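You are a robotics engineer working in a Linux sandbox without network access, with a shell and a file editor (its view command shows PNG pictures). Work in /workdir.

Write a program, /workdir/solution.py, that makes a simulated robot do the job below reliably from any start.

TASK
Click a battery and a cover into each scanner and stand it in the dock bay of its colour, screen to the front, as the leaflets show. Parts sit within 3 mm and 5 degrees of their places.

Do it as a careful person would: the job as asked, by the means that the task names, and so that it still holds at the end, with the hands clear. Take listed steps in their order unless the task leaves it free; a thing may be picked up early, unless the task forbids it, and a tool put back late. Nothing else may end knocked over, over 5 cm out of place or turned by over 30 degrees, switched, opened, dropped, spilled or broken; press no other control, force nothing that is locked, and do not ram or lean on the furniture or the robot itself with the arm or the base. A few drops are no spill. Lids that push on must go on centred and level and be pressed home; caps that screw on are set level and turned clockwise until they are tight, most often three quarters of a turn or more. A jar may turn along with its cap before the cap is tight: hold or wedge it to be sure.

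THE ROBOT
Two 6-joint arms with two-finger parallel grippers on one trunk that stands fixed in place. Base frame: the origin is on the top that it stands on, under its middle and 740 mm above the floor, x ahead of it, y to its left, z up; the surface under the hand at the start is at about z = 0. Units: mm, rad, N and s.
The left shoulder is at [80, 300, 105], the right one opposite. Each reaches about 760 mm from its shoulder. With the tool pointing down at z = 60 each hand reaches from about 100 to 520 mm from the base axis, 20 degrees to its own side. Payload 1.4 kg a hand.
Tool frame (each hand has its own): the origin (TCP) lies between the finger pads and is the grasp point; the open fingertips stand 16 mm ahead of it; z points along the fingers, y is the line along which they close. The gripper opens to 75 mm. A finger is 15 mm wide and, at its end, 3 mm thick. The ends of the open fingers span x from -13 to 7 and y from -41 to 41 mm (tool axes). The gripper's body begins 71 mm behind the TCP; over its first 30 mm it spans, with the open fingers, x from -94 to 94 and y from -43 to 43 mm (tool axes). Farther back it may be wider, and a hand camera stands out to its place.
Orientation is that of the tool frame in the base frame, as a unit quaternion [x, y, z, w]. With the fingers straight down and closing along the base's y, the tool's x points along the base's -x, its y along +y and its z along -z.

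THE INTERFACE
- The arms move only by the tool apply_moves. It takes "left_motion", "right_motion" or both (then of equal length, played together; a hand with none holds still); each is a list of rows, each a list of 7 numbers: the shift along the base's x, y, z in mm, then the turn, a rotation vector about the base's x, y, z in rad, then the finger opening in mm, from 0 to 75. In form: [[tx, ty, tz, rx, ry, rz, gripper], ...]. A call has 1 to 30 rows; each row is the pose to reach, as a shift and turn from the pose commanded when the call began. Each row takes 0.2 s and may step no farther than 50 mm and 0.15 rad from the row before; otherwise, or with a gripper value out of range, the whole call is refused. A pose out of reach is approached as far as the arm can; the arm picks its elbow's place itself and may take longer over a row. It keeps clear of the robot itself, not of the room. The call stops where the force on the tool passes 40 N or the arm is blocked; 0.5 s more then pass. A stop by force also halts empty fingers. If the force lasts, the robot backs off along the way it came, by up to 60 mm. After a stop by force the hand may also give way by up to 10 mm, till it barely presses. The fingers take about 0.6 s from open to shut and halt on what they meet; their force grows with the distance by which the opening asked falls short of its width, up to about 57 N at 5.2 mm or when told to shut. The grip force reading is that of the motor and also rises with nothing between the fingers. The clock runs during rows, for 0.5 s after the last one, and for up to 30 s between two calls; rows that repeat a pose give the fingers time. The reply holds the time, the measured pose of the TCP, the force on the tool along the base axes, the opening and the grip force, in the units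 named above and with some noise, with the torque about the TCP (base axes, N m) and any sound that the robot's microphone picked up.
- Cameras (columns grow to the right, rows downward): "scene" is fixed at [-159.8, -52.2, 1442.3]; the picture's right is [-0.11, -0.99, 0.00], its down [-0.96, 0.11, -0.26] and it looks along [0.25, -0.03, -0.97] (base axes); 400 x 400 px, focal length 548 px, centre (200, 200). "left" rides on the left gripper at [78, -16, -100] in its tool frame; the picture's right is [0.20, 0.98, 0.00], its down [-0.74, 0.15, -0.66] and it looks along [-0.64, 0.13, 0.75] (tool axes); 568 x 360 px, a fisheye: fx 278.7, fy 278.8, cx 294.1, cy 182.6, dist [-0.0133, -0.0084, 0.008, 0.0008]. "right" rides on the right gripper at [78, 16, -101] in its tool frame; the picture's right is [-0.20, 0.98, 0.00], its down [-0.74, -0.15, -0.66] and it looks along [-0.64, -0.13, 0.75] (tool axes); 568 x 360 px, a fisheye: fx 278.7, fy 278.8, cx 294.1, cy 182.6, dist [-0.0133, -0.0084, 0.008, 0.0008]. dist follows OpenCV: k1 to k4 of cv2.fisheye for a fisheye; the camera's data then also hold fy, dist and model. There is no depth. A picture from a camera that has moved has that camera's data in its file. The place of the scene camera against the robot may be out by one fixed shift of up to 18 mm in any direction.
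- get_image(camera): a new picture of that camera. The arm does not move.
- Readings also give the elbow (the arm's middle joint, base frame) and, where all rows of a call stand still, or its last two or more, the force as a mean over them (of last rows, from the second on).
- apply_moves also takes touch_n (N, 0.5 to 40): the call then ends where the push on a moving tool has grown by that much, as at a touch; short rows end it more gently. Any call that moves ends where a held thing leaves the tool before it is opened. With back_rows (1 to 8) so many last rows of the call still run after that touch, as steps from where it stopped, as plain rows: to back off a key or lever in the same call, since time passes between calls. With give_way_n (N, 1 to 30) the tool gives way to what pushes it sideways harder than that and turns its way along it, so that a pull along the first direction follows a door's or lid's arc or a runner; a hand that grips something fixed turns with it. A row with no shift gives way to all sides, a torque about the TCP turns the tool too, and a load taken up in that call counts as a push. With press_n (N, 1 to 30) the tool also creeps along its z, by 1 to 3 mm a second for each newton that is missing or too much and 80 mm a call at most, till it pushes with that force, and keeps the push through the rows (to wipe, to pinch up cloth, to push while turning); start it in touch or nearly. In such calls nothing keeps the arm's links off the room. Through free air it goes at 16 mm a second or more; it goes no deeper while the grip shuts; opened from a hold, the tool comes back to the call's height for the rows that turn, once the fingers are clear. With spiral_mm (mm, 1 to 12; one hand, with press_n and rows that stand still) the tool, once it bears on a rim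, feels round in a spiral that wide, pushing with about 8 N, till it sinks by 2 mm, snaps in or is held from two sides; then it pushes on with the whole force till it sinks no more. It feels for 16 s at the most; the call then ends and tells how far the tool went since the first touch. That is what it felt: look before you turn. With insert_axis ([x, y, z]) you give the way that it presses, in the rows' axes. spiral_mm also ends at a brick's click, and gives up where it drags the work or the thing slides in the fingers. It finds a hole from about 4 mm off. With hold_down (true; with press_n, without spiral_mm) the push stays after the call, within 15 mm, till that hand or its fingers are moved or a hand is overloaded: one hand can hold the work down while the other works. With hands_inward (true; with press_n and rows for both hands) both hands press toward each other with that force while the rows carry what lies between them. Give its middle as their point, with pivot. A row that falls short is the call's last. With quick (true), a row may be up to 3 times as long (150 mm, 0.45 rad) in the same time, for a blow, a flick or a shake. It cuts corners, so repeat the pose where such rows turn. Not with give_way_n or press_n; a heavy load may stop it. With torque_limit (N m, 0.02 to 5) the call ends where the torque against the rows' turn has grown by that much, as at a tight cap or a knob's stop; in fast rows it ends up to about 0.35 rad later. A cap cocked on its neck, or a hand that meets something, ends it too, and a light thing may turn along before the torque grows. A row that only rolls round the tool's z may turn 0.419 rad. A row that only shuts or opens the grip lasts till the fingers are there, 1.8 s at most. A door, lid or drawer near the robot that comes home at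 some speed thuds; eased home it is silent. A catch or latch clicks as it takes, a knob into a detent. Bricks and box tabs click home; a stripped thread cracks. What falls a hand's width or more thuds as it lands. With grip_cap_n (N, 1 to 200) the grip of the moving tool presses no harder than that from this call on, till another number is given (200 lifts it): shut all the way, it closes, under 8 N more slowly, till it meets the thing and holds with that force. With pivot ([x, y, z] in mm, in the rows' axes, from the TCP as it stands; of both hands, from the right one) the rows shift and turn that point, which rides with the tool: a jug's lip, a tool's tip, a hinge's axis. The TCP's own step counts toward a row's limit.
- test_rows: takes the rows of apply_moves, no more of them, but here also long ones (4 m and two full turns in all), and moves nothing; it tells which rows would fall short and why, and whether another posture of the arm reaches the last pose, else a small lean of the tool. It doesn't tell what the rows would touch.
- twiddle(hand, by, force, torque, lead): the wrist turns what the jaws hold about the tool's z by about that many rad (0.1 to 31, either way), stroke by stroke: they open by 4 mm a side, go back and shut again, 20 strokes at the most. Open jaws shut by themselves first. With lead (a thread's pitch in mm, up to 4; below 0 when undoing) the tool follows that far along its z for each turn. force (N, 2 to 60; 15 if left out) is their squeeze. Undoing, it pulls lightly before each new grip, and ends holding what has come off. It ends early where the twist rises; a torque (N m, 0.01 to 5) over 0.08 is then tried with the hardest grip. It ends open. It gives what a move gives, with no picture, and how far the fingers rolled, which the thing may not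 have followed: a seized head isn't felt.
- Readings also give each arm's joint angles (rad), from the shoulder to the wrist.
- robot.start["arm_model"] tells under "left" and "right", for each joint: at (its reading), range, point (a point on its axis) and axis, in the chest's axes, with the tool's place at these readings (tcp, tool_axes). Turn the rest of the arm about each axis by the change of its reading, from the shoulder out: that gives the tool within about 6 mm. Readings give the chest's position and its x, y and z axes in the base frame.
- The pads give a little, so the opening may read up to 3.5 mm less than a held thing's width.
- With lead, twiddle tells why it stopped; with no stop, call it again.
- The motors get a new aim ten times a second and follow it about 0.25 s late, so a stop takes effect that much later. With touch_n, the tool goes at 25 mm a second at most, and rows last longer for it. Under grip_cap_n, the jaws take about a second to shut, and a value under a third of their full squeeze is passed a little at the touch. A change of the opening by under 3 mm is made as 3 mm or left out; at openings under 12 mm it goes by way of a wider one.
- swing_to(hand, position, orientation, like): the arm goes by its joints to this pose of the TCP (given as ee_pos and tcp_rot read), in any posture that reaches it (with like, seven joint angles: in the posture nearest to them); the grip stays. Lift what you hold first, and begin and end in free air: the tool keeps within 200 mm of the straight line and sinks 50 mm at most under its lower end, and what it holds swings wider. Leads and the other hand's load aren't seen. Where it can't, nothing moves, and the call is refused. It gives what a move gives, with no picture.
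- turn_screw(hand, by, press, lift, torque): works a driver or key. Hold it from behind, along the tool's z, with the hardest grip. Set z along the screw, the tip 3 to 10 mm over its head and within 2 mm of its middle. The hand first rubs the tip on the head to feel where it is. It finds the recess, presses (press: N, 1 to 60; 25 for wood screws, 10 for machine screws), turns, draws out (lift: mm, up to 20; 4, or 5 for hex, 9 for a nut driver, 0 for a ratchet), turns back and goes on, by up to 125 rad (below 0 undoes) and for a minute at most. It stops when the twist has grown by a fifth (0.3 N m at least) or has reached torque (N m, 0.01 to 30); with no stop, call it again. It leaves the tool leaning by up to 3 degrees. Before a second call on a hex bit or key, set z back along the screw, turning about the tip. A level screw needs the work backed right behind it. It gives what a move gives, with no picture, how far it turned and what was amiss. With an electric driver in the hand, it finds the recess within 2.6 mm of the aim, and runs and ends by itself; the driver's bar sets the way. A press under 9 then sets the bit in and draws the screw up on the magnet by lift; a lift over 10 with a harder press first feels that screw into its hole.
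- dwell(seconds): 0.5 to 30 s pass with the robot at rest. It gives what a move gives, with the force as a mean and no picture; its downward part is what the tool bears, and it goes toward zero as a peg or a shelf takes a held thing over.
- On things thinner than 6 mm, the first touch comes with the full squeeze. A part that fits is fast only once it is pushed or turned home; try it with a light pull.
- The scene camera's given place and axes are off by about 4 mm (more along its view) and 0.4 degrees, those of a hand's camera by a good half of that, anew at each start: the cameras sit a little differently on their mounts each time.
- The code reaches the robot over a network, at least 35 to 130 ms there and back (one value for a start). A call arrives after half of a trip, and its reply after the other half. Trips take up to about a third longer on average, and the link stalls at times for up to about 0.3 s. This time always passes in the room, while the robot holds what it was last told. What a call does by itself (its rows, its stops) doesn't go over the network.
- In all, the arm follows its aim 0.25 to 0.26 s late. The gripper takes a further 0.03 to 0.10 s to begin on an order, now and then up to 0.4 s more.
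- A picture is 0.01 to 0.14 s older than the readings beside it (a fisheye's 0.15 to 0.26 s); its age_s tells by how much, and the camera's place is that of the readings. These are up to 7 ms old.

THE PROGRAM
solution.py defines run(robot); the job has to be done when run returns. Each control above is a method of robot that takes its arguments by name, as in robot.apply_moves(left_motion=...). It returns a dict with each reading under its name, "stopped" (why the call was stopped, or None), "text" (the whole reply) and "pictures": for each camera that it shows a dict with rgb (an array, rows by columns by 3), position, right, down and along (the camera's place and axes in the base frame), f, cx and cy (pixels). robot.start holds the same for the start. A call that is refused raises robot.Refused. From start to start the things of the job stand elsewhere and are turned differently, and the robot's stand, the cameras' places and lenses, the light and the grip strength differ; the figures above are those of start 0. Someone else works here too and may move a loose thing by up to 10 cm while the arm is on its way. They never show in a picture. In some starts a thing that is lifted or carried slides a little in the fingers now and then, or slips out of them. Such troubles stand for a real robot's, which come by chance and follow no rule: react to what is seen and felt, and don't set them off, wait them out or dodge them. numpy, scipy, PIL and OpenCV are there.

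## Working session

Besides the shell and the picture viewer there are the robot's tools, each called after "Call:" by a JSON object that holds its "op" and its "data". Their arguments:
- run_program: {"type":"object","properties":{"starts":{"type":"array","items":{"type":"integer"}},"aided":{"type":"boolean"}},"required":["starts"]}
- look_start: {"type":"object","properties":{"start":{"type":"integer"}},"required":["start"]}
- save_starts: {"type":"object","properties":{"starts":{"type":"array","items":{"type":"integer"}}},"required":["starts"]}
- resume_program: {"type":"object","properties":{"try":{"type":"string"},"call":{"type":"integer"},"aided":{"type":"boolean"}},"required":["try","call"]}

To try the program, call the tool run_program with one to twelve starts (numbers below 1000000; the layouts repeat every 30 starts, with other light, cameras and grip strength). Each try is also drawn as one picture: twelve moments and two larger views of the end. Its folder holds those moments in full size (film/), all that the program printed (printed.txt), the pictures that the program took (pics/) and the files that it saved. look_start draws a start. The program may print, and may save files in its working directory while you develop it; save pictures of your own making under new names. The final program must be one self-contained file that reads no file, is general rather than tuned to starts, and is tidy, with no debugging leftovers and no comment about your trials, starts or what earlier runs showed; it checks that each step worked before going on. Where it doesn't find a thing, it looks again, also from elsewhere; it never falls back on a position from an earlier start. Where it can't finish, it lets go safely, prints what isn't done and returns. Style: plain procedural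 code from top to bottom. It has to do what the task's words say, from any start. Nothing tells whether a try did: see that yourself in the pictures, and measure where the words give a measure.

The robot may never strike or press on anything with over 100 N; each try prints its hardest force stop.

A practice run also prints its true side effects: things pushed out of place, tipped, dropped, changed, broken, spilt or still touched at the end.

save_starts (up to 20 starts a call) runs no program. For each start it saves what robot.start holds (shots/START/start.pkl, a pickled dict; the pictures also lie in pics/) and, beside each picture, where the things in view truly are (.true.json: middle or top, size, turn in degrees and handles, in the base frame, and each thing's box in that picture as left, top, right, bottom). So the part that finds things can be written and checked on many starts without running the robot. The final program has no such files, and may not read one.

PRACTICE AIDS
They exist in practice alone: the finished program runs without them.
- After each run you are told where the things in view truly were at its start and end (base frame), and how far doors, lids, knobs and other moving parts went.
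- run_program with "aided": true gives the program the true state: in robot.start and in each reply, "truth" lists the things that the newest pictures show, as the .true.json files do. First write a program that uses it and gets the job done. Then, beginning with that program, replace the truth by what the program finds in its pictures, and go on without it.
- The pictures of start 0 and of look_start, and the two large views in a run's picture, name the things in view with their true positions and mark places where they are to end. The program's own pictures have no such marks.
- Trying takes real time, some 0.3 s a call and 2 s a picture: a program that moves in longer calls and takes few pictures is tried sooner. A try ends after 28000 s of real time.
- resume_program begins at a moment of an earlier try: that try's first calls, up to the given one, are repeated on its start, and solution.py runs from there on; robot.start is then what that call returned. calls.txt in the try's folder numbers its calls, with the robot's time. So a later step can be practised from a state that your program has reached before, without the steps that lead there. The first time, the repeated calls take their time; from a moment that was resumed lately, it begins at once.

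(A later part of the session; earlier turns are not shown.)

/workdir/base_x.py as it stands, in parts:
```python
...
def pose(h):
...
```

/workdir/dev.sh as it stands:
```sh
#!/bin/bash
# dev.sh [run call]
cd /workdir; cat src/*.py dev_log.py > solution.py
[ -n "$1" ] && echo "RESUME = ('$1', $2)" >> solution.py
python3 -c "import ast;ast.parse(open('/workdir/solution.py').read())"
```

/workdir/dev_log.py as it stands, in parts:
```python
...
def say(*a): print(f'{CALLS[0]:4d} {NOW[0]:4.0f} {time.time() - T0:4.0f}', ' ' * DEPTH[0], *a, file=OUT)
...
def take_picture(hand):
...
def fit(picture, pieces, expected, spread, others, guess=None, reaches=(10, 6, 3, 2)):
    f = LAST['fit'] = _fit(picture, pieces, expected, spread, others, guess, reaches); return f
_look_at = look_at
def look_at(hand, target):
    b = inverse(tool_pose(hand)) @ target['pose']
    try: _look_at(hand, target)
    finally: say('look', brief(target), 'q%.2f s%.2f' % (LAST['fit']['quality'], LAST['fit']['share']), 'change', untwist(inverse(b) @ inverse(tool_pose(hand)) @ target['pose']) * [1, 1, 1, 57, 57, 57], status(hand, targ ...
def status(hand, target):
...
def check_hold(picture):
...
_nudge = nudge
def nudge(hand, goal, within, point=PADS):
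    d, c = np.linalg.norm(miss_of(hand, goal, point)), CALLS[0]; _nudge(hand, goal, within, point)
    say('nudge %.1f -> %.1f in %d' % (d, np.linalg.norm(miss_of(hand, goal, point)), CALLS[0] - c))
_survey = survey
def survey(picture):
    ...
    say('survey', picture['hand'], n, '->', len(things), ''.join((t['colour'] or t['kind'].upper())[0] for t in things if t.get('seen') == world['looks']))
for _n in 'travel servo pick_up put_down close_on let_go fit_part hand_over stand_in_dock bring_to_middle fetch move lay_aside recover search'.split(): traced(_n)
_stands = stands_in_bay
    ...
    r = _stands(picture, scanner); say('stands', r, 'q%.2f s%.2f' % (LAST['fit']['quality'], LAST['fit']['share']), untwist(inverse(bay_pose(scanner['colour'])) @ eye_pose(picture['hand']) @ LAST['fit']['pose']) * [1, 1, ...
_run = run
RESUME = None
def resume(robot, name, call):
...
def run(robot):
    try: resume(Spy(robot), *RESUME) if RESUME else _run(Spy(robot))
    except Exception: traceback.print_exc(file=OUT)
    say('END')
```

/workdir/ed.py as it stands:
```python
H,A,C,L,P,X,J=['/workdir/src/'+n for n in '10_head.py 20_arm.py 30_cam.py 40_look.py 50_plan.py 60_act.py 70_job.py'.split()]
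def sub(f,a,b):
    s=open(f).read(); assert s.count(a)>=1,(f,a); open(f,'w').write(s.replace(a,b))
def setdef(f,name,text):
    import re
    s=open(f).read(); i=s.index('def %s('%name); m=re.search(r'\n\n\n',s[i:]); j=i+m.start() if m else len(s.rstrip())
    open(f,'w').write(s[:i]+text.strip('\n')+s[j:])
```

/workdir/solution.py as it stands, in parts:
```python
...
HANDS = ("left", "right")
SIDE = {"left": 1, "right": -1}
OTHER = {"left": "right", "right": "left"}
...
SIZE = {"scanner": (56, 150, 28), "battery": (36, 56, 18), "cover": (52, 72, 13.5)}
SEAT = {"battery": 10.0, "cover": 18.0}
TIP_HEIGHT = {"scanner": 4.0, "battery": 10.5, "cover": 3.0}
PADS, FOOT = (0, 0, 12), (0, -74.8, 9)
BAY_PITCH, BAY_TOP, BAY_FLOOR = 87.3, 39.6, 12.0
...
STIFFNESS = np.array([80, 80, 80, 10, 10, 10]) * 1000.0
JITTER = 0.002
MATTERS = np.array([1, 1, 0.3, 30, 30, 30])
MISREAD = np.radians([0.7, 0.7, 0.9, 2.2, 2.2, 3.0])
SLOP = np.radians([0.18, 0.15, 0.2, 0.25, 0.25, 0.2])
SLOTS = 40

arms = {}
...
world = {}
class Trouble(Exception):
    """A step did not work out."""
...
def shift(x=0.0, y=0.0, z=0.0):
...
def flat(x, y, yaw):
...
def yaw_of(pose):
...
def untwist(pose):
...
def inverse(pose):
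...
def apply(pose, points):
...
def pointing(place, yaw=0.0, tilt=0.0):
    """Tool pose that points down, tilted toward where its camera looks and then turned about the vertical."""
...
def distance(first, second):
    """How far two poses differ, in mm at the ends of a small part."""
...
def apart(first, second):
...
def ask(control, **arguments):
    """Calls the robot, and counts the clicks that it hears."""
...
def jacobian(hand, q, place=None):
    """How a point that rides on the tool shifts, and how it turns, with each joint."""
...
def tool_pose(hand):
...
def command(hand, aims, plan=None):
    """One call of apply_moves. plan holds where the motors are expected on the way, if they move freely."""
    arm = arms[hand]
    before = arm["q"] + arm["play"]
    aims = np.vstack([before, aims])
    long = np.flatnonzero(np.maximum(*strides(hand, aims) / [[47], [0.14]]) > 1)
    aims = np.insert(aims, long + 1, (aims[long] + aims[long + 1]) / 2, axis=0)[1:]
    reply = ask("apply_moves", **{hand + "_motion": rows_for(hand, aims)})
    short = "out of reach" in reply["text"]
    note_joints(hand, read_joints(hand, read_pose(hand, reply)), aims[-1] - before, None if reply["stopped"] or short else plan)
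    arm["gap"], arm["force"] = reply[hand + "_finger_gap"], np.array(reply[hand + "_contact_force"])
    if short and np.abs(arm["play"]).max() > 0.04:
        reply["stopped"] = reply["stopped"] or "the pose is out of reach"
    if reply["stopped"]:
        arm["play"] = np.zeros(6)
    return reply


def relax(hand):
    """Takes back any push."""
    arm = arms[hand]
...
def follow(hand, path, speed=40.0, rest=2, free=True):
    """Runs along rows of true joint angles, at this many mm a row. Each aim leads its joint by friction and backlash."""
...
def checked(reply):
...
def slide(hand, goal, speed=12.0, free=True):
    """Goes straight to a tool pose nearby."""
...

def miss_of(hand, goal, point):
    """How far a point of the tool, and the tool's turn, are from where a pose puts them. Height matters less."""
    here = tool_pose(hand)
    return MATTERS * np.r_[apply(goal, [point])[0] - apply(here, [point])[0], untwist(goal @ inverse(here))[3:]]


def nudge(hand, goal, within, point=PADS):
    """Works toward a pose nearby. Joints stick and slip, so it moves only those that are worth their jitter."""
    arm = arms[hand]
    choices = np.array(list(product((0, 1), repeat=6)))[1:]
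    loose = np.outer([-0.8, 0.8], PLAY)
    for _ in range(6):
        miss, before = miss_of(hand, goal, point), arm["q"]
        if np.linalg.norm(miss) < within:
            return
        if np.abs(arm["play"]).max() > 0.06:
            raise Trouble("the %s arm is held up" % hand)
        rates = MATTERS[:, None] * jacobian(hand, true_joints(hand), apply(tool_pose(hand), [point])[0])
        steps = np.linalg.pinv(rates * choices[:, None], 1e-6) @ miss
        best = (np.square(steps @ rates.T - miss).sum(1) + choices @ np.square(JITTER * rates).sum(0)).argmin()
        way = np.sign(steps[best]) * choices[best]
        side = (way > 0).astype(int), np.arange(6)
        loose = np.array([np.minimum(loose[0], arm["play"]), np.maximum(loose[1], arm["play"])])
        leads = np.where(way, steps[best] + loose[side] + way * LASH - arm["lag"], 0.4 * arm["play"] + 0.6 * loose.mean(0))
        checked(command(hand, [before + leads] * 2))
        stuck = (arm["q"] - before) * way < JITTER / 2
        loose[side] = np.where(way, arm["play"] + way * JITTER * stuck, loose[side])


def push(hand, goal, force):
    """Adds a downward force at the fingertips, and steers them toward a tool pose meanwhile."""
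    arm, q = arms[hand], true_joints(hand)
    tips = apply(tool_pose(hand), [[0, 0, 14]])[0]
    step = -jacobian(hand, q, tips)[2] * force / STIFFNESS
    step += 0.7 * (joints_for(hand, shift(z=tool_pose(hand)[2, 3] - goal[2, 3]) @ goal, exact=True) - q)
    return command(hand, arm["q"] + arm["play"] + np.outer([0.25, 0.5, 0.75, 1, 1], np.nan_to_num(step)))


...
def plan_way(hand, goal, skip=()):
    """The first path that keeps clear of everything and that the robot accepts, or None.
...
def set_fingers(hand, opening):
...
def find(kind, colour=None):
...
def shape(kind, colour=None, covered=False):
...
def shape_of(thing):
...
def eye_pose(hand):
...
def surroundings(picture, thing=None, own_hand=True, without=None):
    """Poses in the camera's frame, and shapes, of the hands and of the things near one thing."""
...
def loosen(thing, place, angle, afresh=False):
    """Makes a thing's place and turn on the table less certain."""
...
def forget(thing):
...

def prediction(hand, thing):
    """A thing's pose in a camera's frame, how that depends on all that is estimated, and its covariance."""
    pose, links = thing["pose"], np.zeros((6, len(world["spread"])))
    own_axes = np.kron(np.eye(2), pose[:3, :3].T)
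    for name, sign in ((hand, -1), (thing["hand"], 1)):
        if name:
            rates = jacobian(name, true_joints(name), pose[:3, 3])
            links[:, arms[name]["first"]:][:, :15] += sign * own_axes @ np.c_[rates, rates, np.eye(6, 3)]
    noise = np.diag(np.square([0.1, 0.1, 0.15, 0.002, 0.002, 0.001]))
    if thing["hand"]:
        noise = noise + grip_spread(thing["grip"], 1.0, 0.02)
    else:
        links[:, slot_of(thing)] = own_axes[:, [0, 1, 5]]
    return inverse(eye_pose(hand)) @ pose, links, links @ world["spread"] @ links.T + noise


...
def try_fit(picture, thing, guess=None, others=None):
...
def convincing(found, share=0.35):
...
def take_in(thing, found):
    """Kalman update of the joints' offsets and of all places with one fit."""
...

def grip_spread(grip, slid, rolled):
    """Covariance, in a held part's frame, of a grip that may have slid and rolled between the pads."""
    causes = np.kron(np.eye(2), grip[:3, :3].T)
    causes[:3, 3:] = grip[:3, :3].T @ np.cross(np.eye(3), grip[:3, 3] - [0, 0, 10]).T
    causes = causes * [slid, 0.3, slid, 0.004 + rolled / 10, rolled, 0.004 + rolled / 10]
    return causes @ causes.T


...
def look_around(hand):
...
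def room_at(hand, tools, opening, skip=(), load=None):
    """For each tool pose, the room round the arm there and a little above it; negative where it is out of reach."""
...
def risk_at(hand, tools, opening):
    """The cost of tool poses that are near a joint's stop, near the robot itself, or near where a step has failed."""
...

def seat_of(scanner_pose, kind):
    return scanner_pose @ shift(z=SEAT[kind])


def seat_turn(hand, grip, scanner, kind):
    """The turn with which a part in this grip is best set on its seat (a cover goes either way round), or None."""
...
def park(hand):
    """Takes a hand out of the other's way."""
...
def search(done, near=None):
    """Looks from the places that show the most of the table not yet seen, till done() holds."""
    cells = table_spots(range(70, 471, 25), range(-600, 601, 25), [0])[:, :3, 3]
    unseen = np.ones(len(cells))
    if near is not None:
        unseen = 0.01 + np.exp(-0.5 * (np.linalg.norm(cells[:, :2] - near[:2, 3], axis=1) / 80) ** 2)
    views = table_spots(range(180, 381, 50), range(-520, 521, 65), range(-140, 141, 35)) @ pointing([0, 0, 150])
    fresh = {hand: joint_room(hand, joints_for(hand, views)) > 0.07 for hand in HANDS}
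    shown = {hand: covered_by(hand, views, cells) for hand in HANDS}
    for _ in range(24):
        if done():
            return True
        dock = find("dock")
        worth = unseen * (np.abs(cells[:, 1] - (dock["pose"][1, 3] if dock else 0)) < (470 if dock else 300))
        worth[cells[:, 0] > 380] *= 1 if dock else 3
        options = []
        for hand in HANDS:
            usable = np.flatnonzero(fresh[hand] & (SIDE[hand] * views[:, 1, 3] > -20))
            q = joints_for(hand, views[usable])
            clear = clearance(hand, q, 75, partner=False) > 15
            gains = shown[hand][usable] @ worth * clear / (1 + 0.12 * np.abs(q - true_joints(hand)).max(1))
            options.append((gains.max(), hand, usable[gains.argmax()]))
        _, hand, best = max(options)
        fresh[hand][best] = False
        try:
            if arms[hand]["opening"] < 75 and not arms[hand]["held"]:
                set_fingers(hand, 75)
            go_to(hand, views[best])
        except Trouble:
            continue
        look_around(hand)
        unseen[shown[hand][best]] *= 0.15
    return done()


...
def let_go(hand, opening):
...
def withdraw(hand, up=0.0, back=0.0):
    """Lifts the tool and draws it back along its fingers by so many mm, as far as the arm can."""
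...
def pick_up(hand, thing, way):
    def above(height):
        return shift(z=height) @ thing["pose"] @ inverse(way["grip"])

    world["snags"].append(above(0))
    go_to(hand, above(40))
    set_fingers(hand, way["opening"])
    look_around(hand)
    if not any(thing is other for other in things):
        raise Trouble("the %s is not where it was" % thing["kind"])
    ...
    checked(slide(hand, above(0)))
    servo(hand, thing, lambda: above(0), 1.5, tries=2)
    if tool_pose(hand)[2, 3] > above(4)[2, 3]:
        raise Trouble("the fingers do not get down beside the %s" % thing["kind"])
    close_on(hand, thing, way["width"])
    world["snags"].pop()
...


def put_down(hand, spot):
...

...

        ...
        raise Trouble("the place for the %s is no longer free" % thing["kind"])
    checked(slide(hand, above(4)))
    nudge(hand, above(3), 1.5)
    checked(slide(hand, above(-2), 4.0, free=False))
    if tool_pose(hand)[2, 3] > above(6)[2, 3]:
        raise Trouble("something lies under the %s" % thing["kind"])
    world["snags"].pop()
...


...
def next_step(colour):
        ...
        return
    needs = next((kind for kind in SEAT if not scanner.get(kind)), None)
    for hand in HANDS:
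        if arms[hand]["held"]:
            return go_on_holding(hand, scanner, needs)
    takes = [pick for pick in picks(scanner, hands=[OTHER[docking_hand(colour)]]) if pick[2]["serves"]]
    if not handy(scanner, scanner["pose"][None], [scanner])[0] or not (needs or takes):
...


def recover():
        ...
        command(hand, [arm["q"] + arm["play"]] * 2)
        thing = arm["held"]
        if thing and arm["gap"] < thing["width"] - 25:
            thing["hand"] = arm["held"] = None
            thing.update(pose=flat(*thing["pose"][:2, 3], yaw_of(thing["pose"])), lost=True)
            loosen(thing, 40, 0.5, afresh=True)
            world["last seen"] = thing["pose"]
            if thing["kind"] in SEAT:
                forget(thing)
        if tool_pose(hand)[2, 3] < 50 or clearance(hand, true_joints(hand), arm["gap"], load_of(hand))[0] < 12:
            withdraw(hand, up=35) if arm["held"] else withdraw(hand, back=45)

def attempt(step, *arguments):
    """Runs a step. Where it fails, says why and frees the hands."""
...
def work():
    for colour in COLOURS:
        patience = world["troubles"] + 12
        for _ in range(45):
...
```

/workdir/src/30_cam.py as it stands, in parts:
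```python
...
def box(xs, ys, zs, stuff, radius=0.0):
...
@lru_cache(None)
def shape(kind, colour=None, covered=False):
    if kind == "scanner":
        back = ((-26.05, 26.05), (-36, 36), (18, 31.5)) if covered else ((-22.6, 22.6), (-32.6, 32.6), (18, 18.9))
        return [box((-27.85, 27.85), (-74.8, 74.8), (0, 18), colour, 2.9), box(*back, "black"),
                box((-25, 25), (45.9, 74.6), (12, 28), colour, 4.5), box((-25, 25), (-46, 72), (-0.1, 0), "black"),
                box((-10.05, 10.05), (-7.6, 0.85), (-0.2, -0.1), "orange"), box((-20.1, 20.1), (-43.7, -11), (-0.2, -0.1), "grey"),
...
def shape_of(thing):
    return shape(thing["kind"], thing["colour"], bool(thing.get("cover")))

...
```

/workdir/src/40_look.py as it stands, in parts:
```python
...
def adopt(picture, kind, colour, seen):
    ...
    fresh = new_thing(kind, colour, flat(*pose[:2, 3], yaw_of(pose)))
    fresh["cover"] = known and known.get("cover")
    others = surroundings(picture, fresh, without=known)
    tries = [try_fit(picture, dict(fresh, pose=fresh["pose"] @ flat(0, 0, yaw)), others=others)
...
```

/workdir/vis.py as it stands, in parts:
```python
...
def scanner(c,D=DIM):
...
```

```bash
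cd /workdir && cp -r src tmp/src_018 && cat > tmp/e1.py <<'E'
exec(open('/workdir/ed.py').read())
sub(H,'"battery": 10.5,','"battery": 12.5,')
sub(H,'MATTERS = np.array([1, 1, 0.3, 30, 30, 30])\n','')
sub(H,'PADS, FOOT = (0, 0, 12), (0, -74.8, 9)','PADS, TIPS, FOOT = (0, 0, 12), (0, 0, 16.5), (0, -74.8, 9)')
sub(A,'''    if reply["stopped"]:
        arm["play"] = np.zeros(6)
    return reply
''','''    if reply["stopped"]:
        arm["play"] = np.zeros(6)
    if arm["held"] and arm["gap"] < arm["held"]["width"] - 12:
        reply["stopped"] = "the %s slipped out of the fingers" % arm["held"]["kind"]
        lose(arm["held"])
    return reply
''')
setdef(A,'miss_of','''
def miss_of(hand, goal, point):
    """How far a point of the tool, and the tool's turn, are from where a pose puts them."""
    here = tool_pose(hand)
    return np.r_[apply(goal, [point])[0] - apply(here, [point])[0], untwist(goal @ inverse(here))[3:]]
''')
sub(A,'def nudge(hand, goal, within, point=PADS):','def nudge(hand, goal, within, point, matters):')
sub(A,'miss, before = miss_of(hand, goal, point), arm["q"]','miss, before = matters * miss_of(hand, goal, point), arm["q"]')
sub(A,'rates = MATTERS[:, None]','rates = matters[:, None]')
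sub(A,'''    tips = apply(tool_pose(hand), [[0, 0, 14]])[0]
    step = -jacobian(hand, q, tips)[2] * force / STIFFNESS
''','''    step = -jacobian(hand, q, apply(tool_pose(hand), [TIPS])[0])[2] * force / STIFFNESS
    bending = arm["first"] + 6 + np.arange(6)
    world["spread"][bending, bending] += np.square(0.2 * step)
''')
sub(L,'''def prediction(hand, thing):''','''def lose(thing):
    """Notes that a thing is not where it was, or not in the fingers any more."""
    if thing["hand"]:
        thing["hand"] = arms[thing["hand"]]["held"] = None
        thing["pose"] = flat(*thing["pose"][:2, 3], yaw_of(thing["pose"]))
        loosen(thing, 40, 0.5, afresh=True)
        if thing["kind"] in SEAT:
            forget(thing)
    thing["lost"], world["last seen"] = True, thing["pose"]


def prediction(hand, thing):''')
sub(L,'thing["hand"] = arms[thing["hand"]]["held"] = None','arms[thing["hand"]]["held"] = thing["hand"] = None')
setdef(L,'look_at','''
def glance(picture, target):
    """Fits the held part and a target where it is expected. Returns whether the target is there."""
    if arms[picture["hand"]]["held"]:
        check_hold(picture)
    if target["kind"] != "dock" and not target["hand"]:
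        loosen(target, 0.6, 0.006)
    found = try_fit(picture, target)
    if convincing(found, 0.08):
        take_in(target, found)
    return target["seen"] == world["looks"]


def look_at(hand, target):
    """Takes a picture of a target. Looks again, and all round, where it is not there."""
    for _ in range(2):
        picture = take_picture(hand)
        if glance(picture, target):
            return
        ask("dwell", seconds=0.5)
    if not target["hand"]:
        survey(picture)
    if target["seen"] != world["looks"]:
        if not target["hand"]:
            lose(target)
        raise Trouble("the %s is not where it was" % target["kind"])
''')
sub(L,'def grip_spread(','''def sits_in_seat(picture, scanner, kind, within):
    """Whether a picture shows a battery or cover within so many mm of its seat."""
    part = dict(scanner, kind=kind, colour=None, cover=None, pose=seat_of(scanner["pose"], kind))
    expected, _, spread = prediction(picture["hand"], part)
    spread += np.diag(np.square([1.5, 1.5, 2, 0.05, 0.05, 0.03]))
    others = surroundings(picture, part, without=scanner) + [(expected @ shift(z=-SEAT[kind]), shape("scanner", scanner["colour"]))]
    found = fit(picture, shape_of(part), expected, spread, others)
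    return found["quality"] > 0.6 and distance(expected, found["pose"]) < within


def grip_spread(''')
sub(X,'''        try:
            if arms[hand]["opening"] < 75 and not arms[hand]["held"]:
                set_fingers(hand, 75)
            go_to(hand, views[best])
        except Trouble:
            continue
        look_around(hand)
        unseen[shown[hand][best]] *= 0.15
''','''        if arms[hand]["opening"] < 75 and not arms[hand]["held"]:
            set_fingers(hand, 75)
        make_way(hand, views[best])
        path = plan_way(hand, views[best])
        if path is not None:
            run_along(hand, path)
            look_around(hand)
            unseen[shown[hand][best]] *= 0.15
''')
setdef(X,'go_to','''
def make_way(hand, goal):
    """Parks the other hand where it is near a tool pose."""
    other = OTHER[hand]
    near = apart(tool_pose(other), goal) < 330 or SIDE[other] * tool_pose(other)[1, 3] < 150
    if near and SIDE[hand] * goal[1, 3] < 200:
        park(other)


def go_to(hand, goal, skip=()):
    make_way(hand, goal)
    travel(hand, goal, skip)
''')
setdef(A,'travel','''
def run_along(hand, path):
    checked(follow(hand, path, 26.0 if arms[hand]["held"] else 38.0))


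def travel(hand, goal, skip=()):
    path = plan_way(hand, goal, skip)
    if path is None:
        raise Trouble("no clear way for the %s hand" % hand)
    run_along(hand, path)
''')
setdef(X,'servo','''
def servo(hand, target, goal, within, tries=4, point=PADS, height=0.3):
    """Looks and corrects till the tool is within some mm of the pose that goal() gives. Height counts by that share."""
    matters = np.array([1, 1, height, 30, 30, 30])
    for _ in range(tries):
        look_at(hand, target)
        miss = np.linalg.norm(matters * miss_of(hand, goal(), point))
        if miss < within:
            return
        if miss > 25:
            raise Trouble("the %s has moved" % target["kind"])
        if miss > 5:
            checked(slide(hand, goal()))
        nudge(hand, goal(), 0.75 * within, point, matters)
    if np.linalg.norm(matters * miss_of(hand, goal(), point)) > 1.5 + within:
        raise Trouble("the %s hand does not get to its place" % hand)
''')
sub(X,'''    servo(hand, thing, lambda: above(0), 1.5, tries=2)
    if tool_pose(hand)[2, 3] > above(4)[2, 3]:
        raise Trouble("the fingers do not get down beside the %s" % thing["kind"])
''','''    servo(hand, thing, lambda: above(0), 1.5, tries=3, height=0.8 if thing["kind"] == "battery" else 0.55)
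''')
sub(X,'''    checked(slide(hand, above(4)))
    nudge(hand, above(3), 1.5)
    checked(slide(hand, above(-2), 4.0, free=False))
    if tool_pose(hand)[2, 3] > above(6)[2, 3]:
''','''    checked(slide(hand, above(8)))
    checked(slide(hand, above(-3), 4.0, free=False))
    if tool_pose(hand)[2, 3] > above(9)[2, 3]:
''')
setdef(X,'fit_part','''
def press(hand, scanner, goal, limit, astray=lambda: False):
    """Pushes down ever harder, up to a force, while it steers toward the pose that goal() gives. True at a click."""
    clicks = world["clicks"]
    for _ in range(limit // 3):
        glance(take_picture(hand), scanner)
        if astray() or arms[hand]["force"][2] > limit or push(hand, goal(), 4.0)["stopped"] or world["clicks"] > clicks:
            break
    relax(hand)
    return world["clicks"] > clicks


def fit_part(hand, part, scanner):
    """Sets the held battery or cover on its seat and presses till it clicks."""
    kind = part["kind"]
    yaw = seat_turn(hand, part["grip"], scanner, kind)
    rim = {"battery": 9, "cover": 3}[kind]

    def above(height):
        return shift(z=height) @ seat_of(scanner["pose"], kind) @ flat(0, 0, yaw) @ inverse(part["grip"])

    def astray():
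        miss = miss_of(hand, above(0), PADS)
        return np.hypot(*miss[:2]) > 1.5 and -miss[2] > rim - 1.5 and arms[hand]["force"][2] > 7

    go_to(hand, above(rim + 25))
    servo(hand, scanner, lambda: above(rim + 22), 3)
    for _ in range(4):
        checked(slide(hand, above(rim + 4)))
        servo(hand, scanner, lambda: above(rim + 3), 0.7, tries=5)
        clicks = world["clicks"]
        checked(slide(hand, shift(z=above(rim - 5)[2, 3] - tool_pose(hand)[2, 3]) @ tool_pose(hand), 4.0, free=False))
        clicked = world["clicks"] > clicks or press(hand, scanner, lambda: above(0), PRESS, astray)
        if arms[hand]["held"] and not clicked:
            look_at(hand, scanner)
        miss = miss_of(hand, above(0), PADS)
        if not arms[hand]["held"] or clicked or np.hypot(*miss[:2]) < 3 and -miss[2] < 0.6 * rim + 0.5:
            break
    else:
        raise Trouble("the %s does not go into its seat" % kind)
    if arms[hand]["held"]:
        forget(let_go(hand, part["width"] + 10))
    scanner[kind] = "home" if clicked else "loose"
    withdraw(hand, up=35)


def press_home(scanner, kind):
    """Presses with the fingertips on a battery or cover that lies in its seat but was not heard to click."""
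    def above(height, yaw):
        return scanner["pose"] @ pointing([0, 0, SEAT[kind] + SIZE[kind][2] + height], yaw) @ shift(*np.negative(TIPS))

    hand, yaw = fingertip_way([above(0, yaw) for yaw in QUARTERS], scanner), None
    hand, yaw = hand[0], QUARTERS[hand[1]]
    go_to(hand, above(35, yaw), [scanner])
    set_fingers(hand, 45)
    servo(hand, scanner, lambda: above(30, yaw), 3)
    if not sits_in_seat(take_picture(hand), scanner, kind, 7):
        scanner[kind], world["last seen"] = None, scanner["pose"]
        raise Trouble("the %s does not lie in its seat" % kind)
    set_fingers(hand, 0)
    checked(slide(hand, above(10, yaw)))
    servo(hand, scanner, lambda: above(9, yaw), 1.5)
    clicks = world["clicks"]
    checked(slide(hand, above(-4, yaw), 4.0, free=False))
    clicked = world["clicks"] > clicks or press(hand, scanner, lambda: above(0, yaw), 33)
    withdraw(hand, up=35)
    set_fingers(hand, 75)
    look_at(hand, scanner)
    if not clicked and not sits_in_seat(take_picture(hand), scanner, kind, 2):
        raise Trouble("the %s does not click in" % kind)
    scanner[kind] = "home"
''')
sub(X,'''    hand, yaw = fingertip_way([above(0, yaw) for yaw in QUARTERS], scanner), None
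    hand, yaw = hand[0], QUARTERS[hand[1]]
''','''    yaws = np.radians([90, -90, 0, 180])
    hand, best = best_reach(np.array([above(0, yaw) for yaw in yaws]), scanner)
    yaw = yaws[best]
''')
sub(P,'def seat_of(','''def best_reach(tools, thing):
    """The hand, and the one of these tool poses, with which a thing is best touched."""
    options = []
    for hand in HANDS:
        fine = np.flatnonzero(room_at(hand, tools, 45, [thing]) > 3)
        options += [(risk_at(hand, tools[[k]], 45)[0] + 0.2 * k, hand, k) for k in fine]
    if not options:
        raise Trouble("the %s is out of reach" % thing["kind"])
    return min(options)[1:]


def seat_of(''')
sub(H,'SLOTS = 40','SLOTS = 40\nPRESS = 26')
sub(J,'''    needs = next((kind for kind in SEAT if not scanner.get(kind)), None)
''','''    needs = next((kind for kind in SEAT if scanner.get(kind) != "home"), None)
''')
sub(J,'''    takes = [pick for pick''','''    if scanner.get(needs):
        return press_home(scanner, needs)
    takes = [pick for pick''')
sub(J,'''        thing = arm["held"]
        if thing and arm["gap"] < thing["width"] - 25:
            thing["hand"] = arm["held"] = None
            thing.update(pose=flat(*thing["pose"][:2, 3], yaw_of(thing["pose"])), lost=True)
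            loosen(thing, 40, 0.5, afresh=True)
            world["last seen"] = thing["pose"]
            if thing["kind"] in SEAT:
                forget(thing)
''','')
sub(J,'patience = world["troubles"] + 12','patience = world["troubles"] + 8')
sub(X,'for _ in range(24):','for _ in range(24 if near is None else 10):')
d='/workdir/dev_log.py'
sub(d,'''def nudge(hand, goal, within, point=PADS):
    d, c = np.linalg.norm(miss_of(hand, goal, point)), CALLS[0]; _nudge(hand, goal, within, point)
    say('nudge %.1f -> %.1f in %d' % (d, np.linalg.norm(miss_of(hand, goal, point)), CALLS[0] - c))''','''def nudge(hand, goal, within, point, m):
    d, c = np.linalg.norm(m * miss_of(hand, goal, point)), CALLS[0]; _nudge(hand, goal, within, point, m)
    say('nudge %.1f -> %.1f in %d' % (d, np.linalg.norm(m * miss_of(hand, goal, point)), CALLS[0] - c))''')
sub(d,'''_look_at = look_at
def look_at(hand, target):
    b = inverse(tool_pose(hand)) @ target['pose']
    try: _look_at(hand, target)
''','''_glance = glance
def glance(picture, target):
    hand = picture['hand']; b = inverse(tool_pose(hand)) @ target['pose']
    try: return _glance(picture, target)
''')
sub(d,"put_down close_on","put_down press_home close_on")
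sub(d,"_run = run\n","""_sits = sits_in_seat
def sits_in_seat(picture, scanner, kind, within):
    r = _sits(picture, scanner, kind, within); say('sits', kind, r, 'q%.2f s%.2f' % (LAST['fit']['quality'], LAST['fit']['share']), untwist(inverse(seat_of(scanner['pose'], kind)) @ eye_pose(picture['hand']) @ LAST['fit']['pose']) * [1, 1, 1, 57, 57, 57]); return r
_run = run
""")
E
python3 tmp/e1.py && ./dev.sh && echo "PRESS = 3" >> solution.py && cat >> solution.py <<'E'
def work():
    for _ in range(14):
        if not (find("scanner", "red") and find("scanner", "red").get("cover") == "home"): attempt(next_step, "red")
E
grep -n "lose\b\|def lose" solution.py | head
```

```text
398:        lose(arm["held"])
787:    close = np.abs(miss) < np.maximum(1, 0.65 * picture["f"] / np.linalg.norm(seen, axis=1))
788:    return {"pose": pose, "quality": np.average(clear * close, weights=votes), "share": edges["share"], "information": information}
840:def lose(thing):
1099:            lose(target)
```

```bash
cd /workdir && sed -i 's/^PRESS = 3$/PRESS = 7/' solution.py && tail -5 solution.py
```

```text
    say('END')
PRESS = 7
def work():
    for _ in range(14):
        if not (find("scanner", "red") and find("scanner", "red").get("cover") == "home"): attempt(next_step, "red")
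```

Call:
{"op": "run_program", "data": {"starts": [41,43], "aided": true}}

```text
start 41: the program ran to its end; ended at 201 s after 176 calls; force stops 0; side effects: none; picture: runs/019_start41/film.png
truly, at the start (base frame, mm): parcel scanner middle [287.0, 89.0, 14.0], turned -95.0 degrees; parcel scanner middle [253.0, -98.0, 14.0], turned -86.0 degrees; parcel scanner middle [253.0, 203.0, 14.0], turned -108.0 degrees; parcel scanner middle [283.0, 0.0, 14.0], turned -84.0 degrees; scanner battery middle [262.0, 303.0, 9.0], turned -78.0 degrees; battery cover middle [243.0, -190.0, 7.0], turned -81.0 degrees; scanner battery middle [255.0, 398.0, 9.0], turned -80.0 degrees; battery cover middle [256.0, -300.0, 7.0], turned -86.0 degrees; scanner battery middle [407.0, 273.0, 9.0], turned -85.0 degrees; battery cover middle [347.0, -205.0, 7.0], turned -55.0 degrees; scanner battery middle [422.0, 436.0, 9.0], turned -159.0 degrees; battery cover middle [371.0, -355.0, 7.0], turned 162.0 degrees; leaflet middle [602.0, 277.0, 133.0], turned -88.0 degrees; leaflet middle [605.0, -185.0, 133.0], turned -92.0 degrees; trial parcel middle [795.0, 348.0, 25.0], turned 98.0 degrees
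truly, at the end (base frame, mm): parcel scanner middle [290.0, 85.0, 14.0], turned -94.0 degrees; parcel scanner middle [253.0, -98.0, 14.0], turned -86.0 degrees; parcel scanner middle [253.0, 203.0, 14.0], turned -108.0 degrees; parcel scanner middle [207.0, -22.0, 14.0], turned -83.0 degrees; battery cover middle [243.0, -190.0, 7.0], turned -81.0 degrees; scanner battery middle [255.0, 398.0, 9.0], turned -80.0 degrees; battery cover middle [256.0, -300.0, 7.0], turned -86.0 degrees; scanner battery middle [407.0, 273.0, 9.0], turned -85.0 degrees; battery cover middle [347.0, -205.0, 7.0], turned -55.0 degrees; scanner battery middle [422.0, 436.0, 9.0], turned -159.0 degrees; battery cover middle [290.0, 85.0, 25.0], turned 86.0 degrees; leaflet middle [602.0, 277.0, 133.0], turned -88.0 degrees; leaflet middle [605.0, -185.0, 133.0], turned -92.0 degrees

start 43: the program ran to its end; ended at 203 s after 194 calls; force stops 0; side effects: none; picture: runs/019_start43/film.png
truly, at the start (base frame, mm): parcel scanner middle [321.0, -26.0, 14.0], turned -97.0 degrees; parcel scanner middle [250.0, -201.0, 14.0], turned -98.0 degrees; parcel scanner middle [235.0, 74.0, 14.0], turned -103.0 degrees; parcel scanner middle [325.0, -114.0, 14.0], turned -91.0 degrees; scanner battery middle [253.0, 171.0, 9.0], turned -71.0 degrees; battery cover middle [237.0, -296.0, 7.0], turned -78.0 degrees; scanner battery middle [161.0, 177.0, 9.0], turned -66.0 degrees; battery cover middle [373.0, -496.0, 7.0], turned -91.0 degrees; scanner battery middle [445.0, 236.0, 9.0], turned -119.0 degrees; battery cover middle [357.0, -300.0, 7.0], turned -60.0 degrees; scanner battery middle [340.0, 220.0, 9.0], turned -114.0 degrees; battery cover middle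 [386.0, -401.0, 7.0], turned -71.0 degrees; leaflet middle [608.0, -301.0, 133.0], turned -91.0 degrees; leaflet middle [606.0, 197.0, 133.0], turned -90.0 degrees; trial parcel middle [795.0, 248.0, 25.0], turned 98.0 degrees; trial parcel middle [795.0, -402.0, 23.0], turned 83.0 degrees
truly, at the end (base frame, mm): parcel scanner middle [322.0, -27.0, 14.0], turned -97.0 degrees; parcel scanner middle [250.0, -201.0, 14.0], turned -98.0 degrees; parcel scanner middle [235.0, 74.0, 14.0], turned -103.0 degrees; parcel scanner middle [325.0, -114.0, 14.0], turned -91.0 degrees; scanner battery middle [322.0, -27.0, 19.0], turned -96.0 degrees; battery cover middle [237.0, -296.0, 7.0], turned -78.0 degrees; scanner battery middle [161.0, 177.0, 9.0], turned -66.0 degrees; battery cover middle [322.0, -27.0, 25.0], turned -96.0 degrees; scanner battery middle [445.0, 236.0, 9.0], turned -119.0 degrees; battery cover middle [345.0, -272.0, 7.0], turned -61.0 degrees; scanner battery middle [340.0, 220.0, 9.0], turned -114.0 degrees; battery cover middle [386.0, -401.0, 7.0], turned -71.0 degrees; leaflet middle [606.0, 197.0, 133.0], turned -90.0 degrees; leaflet middle [608.0, -301.0, 133.0], turned -91.0 degrees
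Trouble: the cover is not where it was
```

```bash
cd /workdir && for s in 41 43; do awk '/fit_part/{c++} c>0{print}' runs/019_start$s/out.txt | grep -v -E ' hold |nudge|travel|survey' | cut -c1-175 | sed -E 's/ +/ /g' | head -75; echo; done
```

```text
 42 60 49 fit_part left battery[263. 305.] redscanner[289. 90.]
 46 67 55 servo left redscanner[289. 90.] fn 3
 47 67 55 look redscanner[289. 90.] q1.00 s0.49 change [ 3.83 0.3 0.54 0.08 -0.47 0.1 ] REL [-2.7 -1. 33.6 0.3 0.3 -0.5] F [0.1 0. 0.7]
 48 68 57 servo left redscanner[289. 90.] fn 0.7
 49 68 58 look redscanner[289. 89.] q0.99 s0.51 change [ 1.87 0.28 -0.12 0.01 -0.17 0.04] REL [-3.2 -3. 11.8 -0.7 0.8 0.2] F [1.3 1.4 2.5]
 56 75 65 look redscanner[289. 88.] q0.99 s0.51 change [ 2.75 0.99 0.28 0.04 -0.35 0.37] REL [-0.2 1.8 11.2 0.3 -0.3 -0.6] F [-0.7 0.2 -0.2]
 59 77 68 look redscanner[290. 88.] q0.99 s0.51 change [ 0.37 0.64 0. -0.01 -0.07 0.08] REL [ 0.2 -0.5 11.6 -0.1 -0.4 0.3] F [-0.6 1.5 -0.5]
 61 79 70 look redscanner[290. 88.] q1.00 s0.54 change [ 1.41 0.5 0.05 0.02 -0.14 0.17] REL [-0.1 -0.7 7.1 0.1 -0.6 0.1] F [0.1 0.1 4.5]
 63 81 72 look redscanner[290. 87.] q0.99 s0.53 change [ 0.41 -0.45 -0.37 -0.13 -0.04 -0.01] REL [-0. -0.7 6.4 0.1 -0.5 0. ] F [0.4 0.5 6.4]
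 66 84 76 look redscanner[290. 87.] q0.97 s0.53 change [ 0.17 0.25 -0.01 0.02 -0.05 0.02] REL [-0. -0.7 4.9 -0. -0.3 0.1] F [ 0.6 -0.3 4. ]
 66 84 76 let_go left 46
 68 88 78 press_home redscanner[290. 87.] battery
 71 90 79 servo left redscanner[290. 87.] fn 3
 72 90 80 look redscanner[290. 87.] q0.85 s0.77 change [ 0.3 -0.19 -0.64 -0.1 -0.01 0.01] 
 73 90 80 sits battery True q0.97 s1.00 [ 0.02 -0.01 4.51 0.71 0.26 0.69]
 75 94 82 servo left redscanner[290. 87.] fn 1.5
 76 94 82 look redscanner[290. 87.] q0.85 s0.72 change [ 2.18 0.37 0.7 0.11 -0.27 -0.13] 
 78 96 84 look redscanner[290. 86.] q0.86 s0.71 change [ 0.73 0.1 0.27 0.01 -0.11 -0.04] 
 80 98 87 look redscanner[290. 86.] q0.85 s0.71 change [ 0.47 -0.03 -0.66 -0.06 -0.04 -0.03] 
 81 100 88 SOUND heard: snap
 85 104 92 look redscanner[290. 86.] q0.95 s0.91 change [ 0.5 0.07 0.78 0.06 -0.14 -0.06] 
 85 104 92 fetch cover redscanner[290. 86.]
 85 104 92 pick_up right cover[ 372. -355.] way0.0
 89 110 96 servo right cover[ 372. -355.] fn 3
 90 110 97 look cover[ 372. -355.] q1.00 s1.00 change [ 0.01 -0.01 0.06 0. -0.02 -0. ] 
 92 113 98 servo right cover[ 372. -355.] fn 1.5
 93 113 99 look cover[ 372. -356.] q1.00 s1.00 change [ 0.06 -1.48 -1.13 -0.17 0.16 -0.11] 
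 95 114 100 look cover[ 372. -356.] q0.99 s1.00 change [-0.29 -0.09 0.05 -0.01 0.02 -0. ] 
 95 114 100 close_on right cover[ 372. -356.] 52
 98 118 103 fit_part right cover[ 373. -356.] redscanner[290. 86.]
 102 126 110 servo right redscanner[290. 86.] fn 3
 103 126 111 look redscanner[290. 87.] q1.00 s0.30 change [-1.99 -0.02 2.36 -0.07 0.39 -0.08] REL [-0.8 -2.9 31.1 0.3 0.1 0.3] F [1.9 1.1 0.4]
 105 127 113 look redscanner[290. 87.] q0.99 s0.23 change [ 0.07 -0.44 0.92 -0.09 0.06 0.26] REL [ 0.6 2.1 26.9 1.5 -0.7 0.1] F [-2.8 -3.7 -0.4]
 106 129 115 servo right redscanner[290. 87.] fn 0.7
 107 129 116 look redscanner[289. 88.] q1.00 s0.36 change [-1.95 -1.49 1.01 -0.11 0.22 0.07] REL [ 6.2 3.4 11.9 -1.3 -1. -0.9] F [2.9 3.1 5. ]
 116 138 126 look redscanner[290. 88.] q0.96 s0.28 change [-1. 0.58 2.2 0.06 0.31 0.13] REL [ 0.1 -0.4 3.1 1.2 -0.3 0.8] F [1.2 4. 1. ]
 123 144 135 look redscanner[290. 88.] q1.00 s0.24 change [ 0.06 -0.06 0.62 -0.1 0.05 -0.05] REL [-0.8 -0. 5. 1.1 0.1 -0. ] F [0.8 0.7 0.1]
 130 151 143 look redscanner[290. 88.] q1.00 s0.24 change [-0.36 -0.07 0.54 -0.08 0.09 -0.09] REL [-0.2 0.7 4.7 1.2 -0. 0.4] F [-2.5 -3.2 -1.2]
 137 157 151 look redscanner[290. 88.] q1.00 s0.23 change [-0.33 -0.71 1.04 -0.11 0.12 0.11] REL [-0.7 1.4 5.8 1.3 0. -0.1] F [0.9 0.5 1.1]
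 146 166 163 look redscanner[290. 88.] q1.00 s0.27 change [ 0.55 0.8 0.65 -0.01 0.02 0.14] REL [-0.4 -0.8 2.4 0.9 -0.1 -0.7] F [1.6 2.2 5.4]
 148 168 166 look redscanner[290. 88.] q0.99 s0.28 change [-0. -0.09 -0.81 -0.11 -0.07 0.02] REL [-0.4 -0.9 2.1 0.6 0.1 -0.5] F [0.9 0.9 6.7]
 151 171 171 look redscanner[290. 88.] q0.98 s0.26 change [ 0.16 -0.29 0.53 -0.1 0.05 -0.07] REL [-0.3 -1. 2.1 -0.1 0.6 0.2] F [-1. -1.4 3.7]
 151 171 171 let_go right 62
 153 175 173 press_home redscanner[290. 88.] cover
 158 183 178 servo left redscanner[290. 88.] fn 3
 159 183 179 look redscanner[291. 87.] q0.77 s0.77 change [ 1.64 1.38 0.47 0.11 -0.26 0.41] 
 160 183 180 sits cover True q0.95 s0.91 [ 0.26 -0.01 1.05 1.37 -0.94 -0.58]
 162 186 182 servo left redscanner[291. 87.] fn 1.5
 163 186 183 look redscanner[291. 87.] q0.67 s0.71 change [ 0.64 0.57 0.62 0.12 -0.18 0.1 ] 
 165 188 184 look redscanner[291. 88.] q0.71 s0.72 change [ 0.1 0.04 0.25 0.02 -0.09 0.07] 
 167 190 187 look redscanner[290. 87.] q0.66 s0.71 change [ 1.15 0.02 0.21 0.07 -0.14 -0.16] 
 169 192 189 look redscanner[290. 87.] q0.68 s0.71 change [ 0.13 0.16 -0.1 0.07 -0.07 -0.16] 
 171 194 192 look redscanner[290. 87.] q0.65 s0.71 change [ 0.18 -0.43 -1.19 -0.05 0.02 -0.2 ] 
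 172 195 194 SOUND heard: snap
 176 200 199 look redscanner[290. 87.] q0.85 s0.91 change [ 0.97 0.3 1.06 0.1 -0.22 -0.02] 
 176 200 199 END

 42 57 46 fit_part left battery[252. 172.] redscanner[322. -28.]
 46 64 52 servo left redscanner[322. -28.] fn 3
 47 64 52 look redscanner[322. -28.] q0.90 s0.46 change [-0.14 -1.12 1.91 -0.02 -0.01 -0.23] REL [ 2.9 2.8 33.3 0.8 -0.2 0.1] F [-4.1 4.5 -2.5]
 49 65 54 look redscanner[321. -28.] q0.99 s0.45 change [-0.25 -0.82 0.19 -0.1 -0. 0.03] REL [-0.8 -0.7 26.8 -0.1 0.5 -0.5] F [ 2.5 -2.5 0.7]
 50 66 56 servo left redscanner[321. -28.] fn 0.7
 51 66 56 look redscanner[321. -28.] q1.00 s0.46 change [ 0.27 1.04 0.7 0.15 -0.13 0.12] REL [-3.3 -1.9 10.6 -0.4 0.4 0.4] F [ 3.4 -3.7 2.2]
 58 72 63 look redscanner[321. -27.] q1.00 s0.48 change [-0.73 -0.83 0.37 -0.13 0.03 -0.15] REL [ 0.2 0.1 10.1 -0.3 -0.4 0.9] F [ 0.9 -1.1 -1.5]
 65 78 70 look redscanner[321. -27.] q1.00 s0.48 change [ 0.71 0.65 0.16 0.07 -0.14 -0.04] REL [ 0.8 0.4 11.4 -0.3 -1.3 0.5] F [ 0.1 0.9 -1.8]
 72 84 76 look redscanner[321. -27.] q1.00 s0.48 change [-0.34 -0.4 0.32 -0.07 -0.02 0.03] REL [-0.2 1.9 11.4 -0.3 -1.4 0.3] F [-1. 0.4 -1.2]
 79 90 82 look redscanner[321. -27.] q0.99 s0.48 change [ 0.59 -0.64 0.22 -0.08 -0.08 0.01] REL [-0.4 1.1 11.4 -0.1 -0.9 0.1] F [ 0.5 0.4 -0.8]
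 87 98 90 look redscanner[321. -27.] q1.00 s0.50 change [ 0.19 0.37 -0.13 0.03 -0.05 -0.07] REL [-0.1 0. 5.5 -0.1 -1. 0.3] F [ 2.9 -2.9 4. ]
 89 100 93 look redscanner[321. -27.] q1.00 s0.50 change [ 0.16 -0. 0.37 0.02 -0.08 0.02] REL [-0. 0. 5. -0. -0.9 0.2] F [-1.2 2.2 2.9]
 92 102 96 look redscanner[321. -27.] q1.00 s0.50 change [ 0.12 -0.12 -0.38 -0.03 -0.02 -0.05] REL [-0.1 -0. 4.7 -0.1 -0.7 0.1] F [0.1 0.1 3.7]
 92 102 96 let_go left 46
 94 106 98 press_home redscanner[321. -27.] battery
 97 108 99 servo left redscanner[321. -27.] fn 3
 98 108 100 look redscanner[321. -27.] q0.83 s0.76 change [ 1.13 -1.48 0.07 -0.08 -0.09 -0.39] 
 100 109 101 look redscanner[321. -27.] q0.85 s0.79 change [ 0.32 0.2 0.44 0.05 -0.1 0.08] 
 101 109 101 sits battery True q0.97 s1.00 [-0.49 0.09 4.97 0.34 0.45 0.67]
 103 113 103 servo left redscanner[321. -27.] fn 1.5
 104 113 104 look redscanner[321. -28.] q1.00 s0.68 change [ 0.99 1. 1.19 0.15 -0.22 0.08] 
 107 115 105 look redscanner[321. -27.] q0.99 s0.68 change [-1.37 -0.68 -0.86 -0.21 0.14 -0.14] 
 109 117 107 look redscanner[322. -27.] q0.99 s0.68 change [ 0.43 0.86 -0.5 0. -0.06 0.3 ] 
 111 118 110 look redscanner[322. -27.] q1.00 s0.68 change [-0.25 0.21 -0.24 -0.05 -0. -0.07] 
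 112 120 111 SOUND heard: snap
 116 125 115 look redscanner[321. -27.] q0.96 s0.87 change [ 0.59 -0.76 1.05 0.06 -0.13 -0.14] 
 116 125 115 fetch cover redscanner[321. -27.]
 116 125 115 pick_up right cover[ 357. -302.] way0.2
 120 129 119 TROUBLE the cover is not where it was
 120 129 119 truth s(322,-26,14 -97/0) s(250,-201,14 -98/0) s(235,74,14 -103/0) s(325,-114,14 -91/0) b(322,-26,19 -96/0) c(237,-296,7 -78/0) b(161,177,9 -66/0) c(373,-496
 120 129 119 recover
 122 132 120 search fn [ 357. -301. 0.]
 126 136 124 fetch cover redscanner[322. -28.]
 126 136 124 pick_up right cover[ 373. -497.] way0.2
 130 142 128 servo right cover[ 373. -497.] fn 3
 131 142 129 look cover[ 373. -497.] q1.00 s1.00 change [ 0.02 -0.06 0.13 0. 0.04 -0.01] 
 133 144 130 servo right cover[ 373. -497.] fn 1.5
 134 144 131 look cover[ 373. -497.] q1.00 s1.00 change [-0.31 0.02 0.64 -0.01 0.11 0.15] 
 137 147 133 look cover[ 373. -497.] q1.00 s1.00 change [-0.83 0.94 0.09 0.15 0.11 0.05] 
 137 147 133 close_on right cover[ 373. -497.] 52
 140 150 136 fit_part right cover[ 371. -496.] redscanner[322. -28.]
 144 158 144 servo right redscanner[322. -28.] fn 3
 145 158 144 look redscanner[322. -27.] q1.00 s0.25 change [-2.36 -2.07 1.43 -0.08 0.32 0.32] REL [-0.5 -3.2 30.1 -0.9 0.3 0.1] F [0.8 0. 1. ]
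 147 159 146 look redscanner[322. -27.] q0.95 s0.36 change [ 0.45 -1.08 0.29 -0.13 -0.05 0.22] REL [-1.7 -1.1 24.2 0.1 1.1 -0.1] F [-2.1 -0.8 0.3]
 149 162 148 servo right redscanner[322. -27.] fn 0.7
 150 162 149 look redscanner[322. -27.] q1.00 s0.28 change [-1.26 -0.23 1.06 -0.01 0.19 -0.07] REL [-1.5 -1.1 5.2 -0.7 0.5 0.2] F [2.5 1.8 0.3]
 156 167 155 look redscanner[322. -27.] q1.00 s0.27 change [ 1.2 0.42 -0.47 -0.11 -0.14 -0.15] REL [ 1.4 0.4 6. -0.2 -0.1 -0.7] F [ 1.9 1.1 -0.5]
 161 171 160 look redscanner[322. -27.] q1.00 s0.26 change [-0.36 -0.69 -0.23 -0.15 0. -0.03] REL [-0.1 -0.5 6.1 -0.5 -0. 0.4] F [-1. -0.5 -0.6]
 164 173 163 look redscanner[322. -27.] q0.97 s0.31 change [ 0.28 0.31 0.1 -0.02 -0. 0.06] REL [-0.3 0.6 1.3 -0.1 -0.2 0.2] F [0.9 1.4 6.8]
 166 175 166 look redscanner[322. -27.] q0.96 s0.31 change [-0.17 0.26 0.05 0.01 0.03 0.02] REL [-0.2 0.7 1.2 -0.1 -0.2 0.2] F [-0.9 0.1 9.3]
 168 176 169 look redscanner[322. -27.] q0.96 s0.31 change [ 0.16 -0.16 -0.19 -0.05 -0.03 0.01] REL [-0.2 0.7 1.2 -0.2 -0.2 0.2] F [0.2 0.4 6.5]
 168 176 169 let_go right 62
 170 181 172 press_home redscanner[322. -27.] cover
 173 184 174 servo right redscanner[322. -27.] fn 3
 174 184 175 look redscanner[321. -28.] q0.97 s0.71 change [ 0.72 -2.22 1.12 -0.19 0.02 0.1 ] 
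 177 186 177 look redscanner[322. -27.] q0.97 s0.72 change [-1.14 0.7 0.72 0.09 0.19 -0.04] 
 178 186 178 sits cover True q0.96 s0.89 [ 0.1 -0.45 1.12 -0.13 -0.44 0.19]
 180 190 179 servo right redscanner[322. -27.] fn 1.5
 181 190 180 look redscanner[321. -27.] q0.85 s0.71 change [-0.7 -0.45 0.87 0.09 0.14 0.09] 
 183 191 182 look redscanner[321. -27.] q0.83 s0.70 change [-0.39 -1.25 -0.01 -0.03 0. 0.13] 
 185 193 185 look redscanner[320. -27.] q0.74 s0.70 change [-0.01 -0.05 -0.17 0.01 -0.04 0.06] 
 187 195 188 look redscanner[320. -27.] q0.72 s0.70 change [ 0.1 -0.07 -0.51 -0.02 -0.09 0.05] 
 189 196 191 look redscanner[320. -27.] q0.72 s0.70 change [ 0.2 -0.39 -1. -0.08 -0.16 0.05] 
 190 198 193 SOUND heard: snap
 194 203 197 look redscanner[320. -26.] q0.96 s0.89 change [-0.62 -0.24 1.87 0.09 0.18 -0.01] 
 194 203 197 END
```

```bash
cd /workdir && cat > tmp/e2.py <<'E'
exec(open('/workdir/ed.py').read())
sub(C,'''def shape(kind, colour=None, covered=False):
    if kind == "scanner":
        back = ((-26.05, 26.05), (-36, 36), (18, 31.5)) if covered else ((-22.6, 22.6), (-32.6, 32.6), (18, 18.9))
        return [box((-27.85, 27.85), (-74.8, 74.8), (0, 18), colour, 2.9), box(*back, "black"),
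''','''def shape(kind, colour=None, battery=None, cover=None):
    if kind == "scanner":
        back = [box((-22.6, 22.6), (-32.6, 32.6), (18, 18.9), "black")]
        if cover:
            back = [box((-26.05, 26.05), (-36, 36), (18, 31.5), "black" if cover == "home" else "blind")]
        elif battery:
            back.append(box((-17, 17), (-27, 27), (20, 27 if battery == "home" else 32), "blind"))
        return [box((-27.85, 27.85), (-74.8, 74.8), (0, 18), colour, 2.9), *back,
''')
sub(C,'bool(thing.get("cover")))','thing.get("battery"), thing.get("cover"))')
sub(L,'part = dict(scanner, kind=kind, colour=None, cover=None, pose','part = dict(scanner, kind=kind, colour=None, pose')
sub(L,'''    fresh["cover"] = known and known.get("cover")
''','''    fresh.update({part: known.get(part) for part in SEAT} if known else {})
''')
d='/workdir/dev_log.py'
sub(d,"_run = run\n","""_attempt = attempt
def attempt(step, *a):
    if world['troubles'] > 11 or NOW[0] > 1700: raise KeyboardInterrupt
    return _attempt(step, *a)
_run = run
""")
sub(d,"    except Exception: traceback","    except KeyboardInterrupt: print('DEV ABORT')\n    except Exception: traceback")
E
python3 tmp/e2.py && ./dev.sh && cat tmp/reg.py | head -30
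```

```text
"""regression of fit quality: true fits and decoys"""
exec(open('/workdir/off.py').read())
import os,re
if len(sys.argv)>2: exec(open(sys.argv[2]).read())
R={}
rng=np.random.default_rng(0)
for run_ in sys.argv[1].split(','):
    calls=sorted(int(f[:-4]) for f in os.listdir(f'/workdir/runs/{run_}/snap'))
    for c in calls[::3]:
        p=load_snap(run_,c); h=p['hand']
        held=arms[h]['held']
        if held:
            to_eye=inverse(arms[h]['mount'])
            f=fit(p,shape_of(held),to_eye@held['grip'],grip_spread(held['grip'],.8,.015),surroundings(p,held),None,(14,8,4,2))
            R.setdefault('held '+held['kind'],[]).append((f['quality'],run_,c))
        for t in list(things):
            if t['hand'] or t.get('docked'): continue
            e,_,sp=prediction(h,t)
            if np.linalg.norm(e[:3,3])>(330 if t['kind']!='dock' else 400) or not in_picture(p,e[None,:3,3])[0]: continue
            f=try_fit(p,t)
            if f['share']<(.5 if t['kind']!='dock' else .1): continue
            R.setdefault(t['kind'],[]).append((f['quality'],run_,c))
            if t['kind'] in('battery','scanner') and rng.random()<(1 if t['kind']=='battery' else .3):
                keep=t['pose']; t['pose']=keep@flat(0,0,np.pi); S=world['spread'].copy(); loosen(t,40,.5,True)
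                g=try_fit(p,t); R.setdefault('flip margin '+t['kind'],[]).append((f['quality']-g['quality'],run_,c))
                t['pose']=keep@flat(*rng.normal(0,40,2),rng.uniform(0,6)); g=try_fit(p,t)
                if g['share']>.5 and distance(g['pose'],f['pose'])>10: R.setdefault('decoy '+t['kind'],[]).append((g['quality'],run_,c))
                t['pose']=keep; world['spread']=S
for k,v in sorted(R.items()):
    q=np.array([x[0] for x in v]); v=sorted(v,reverse='decoy' in k)
```

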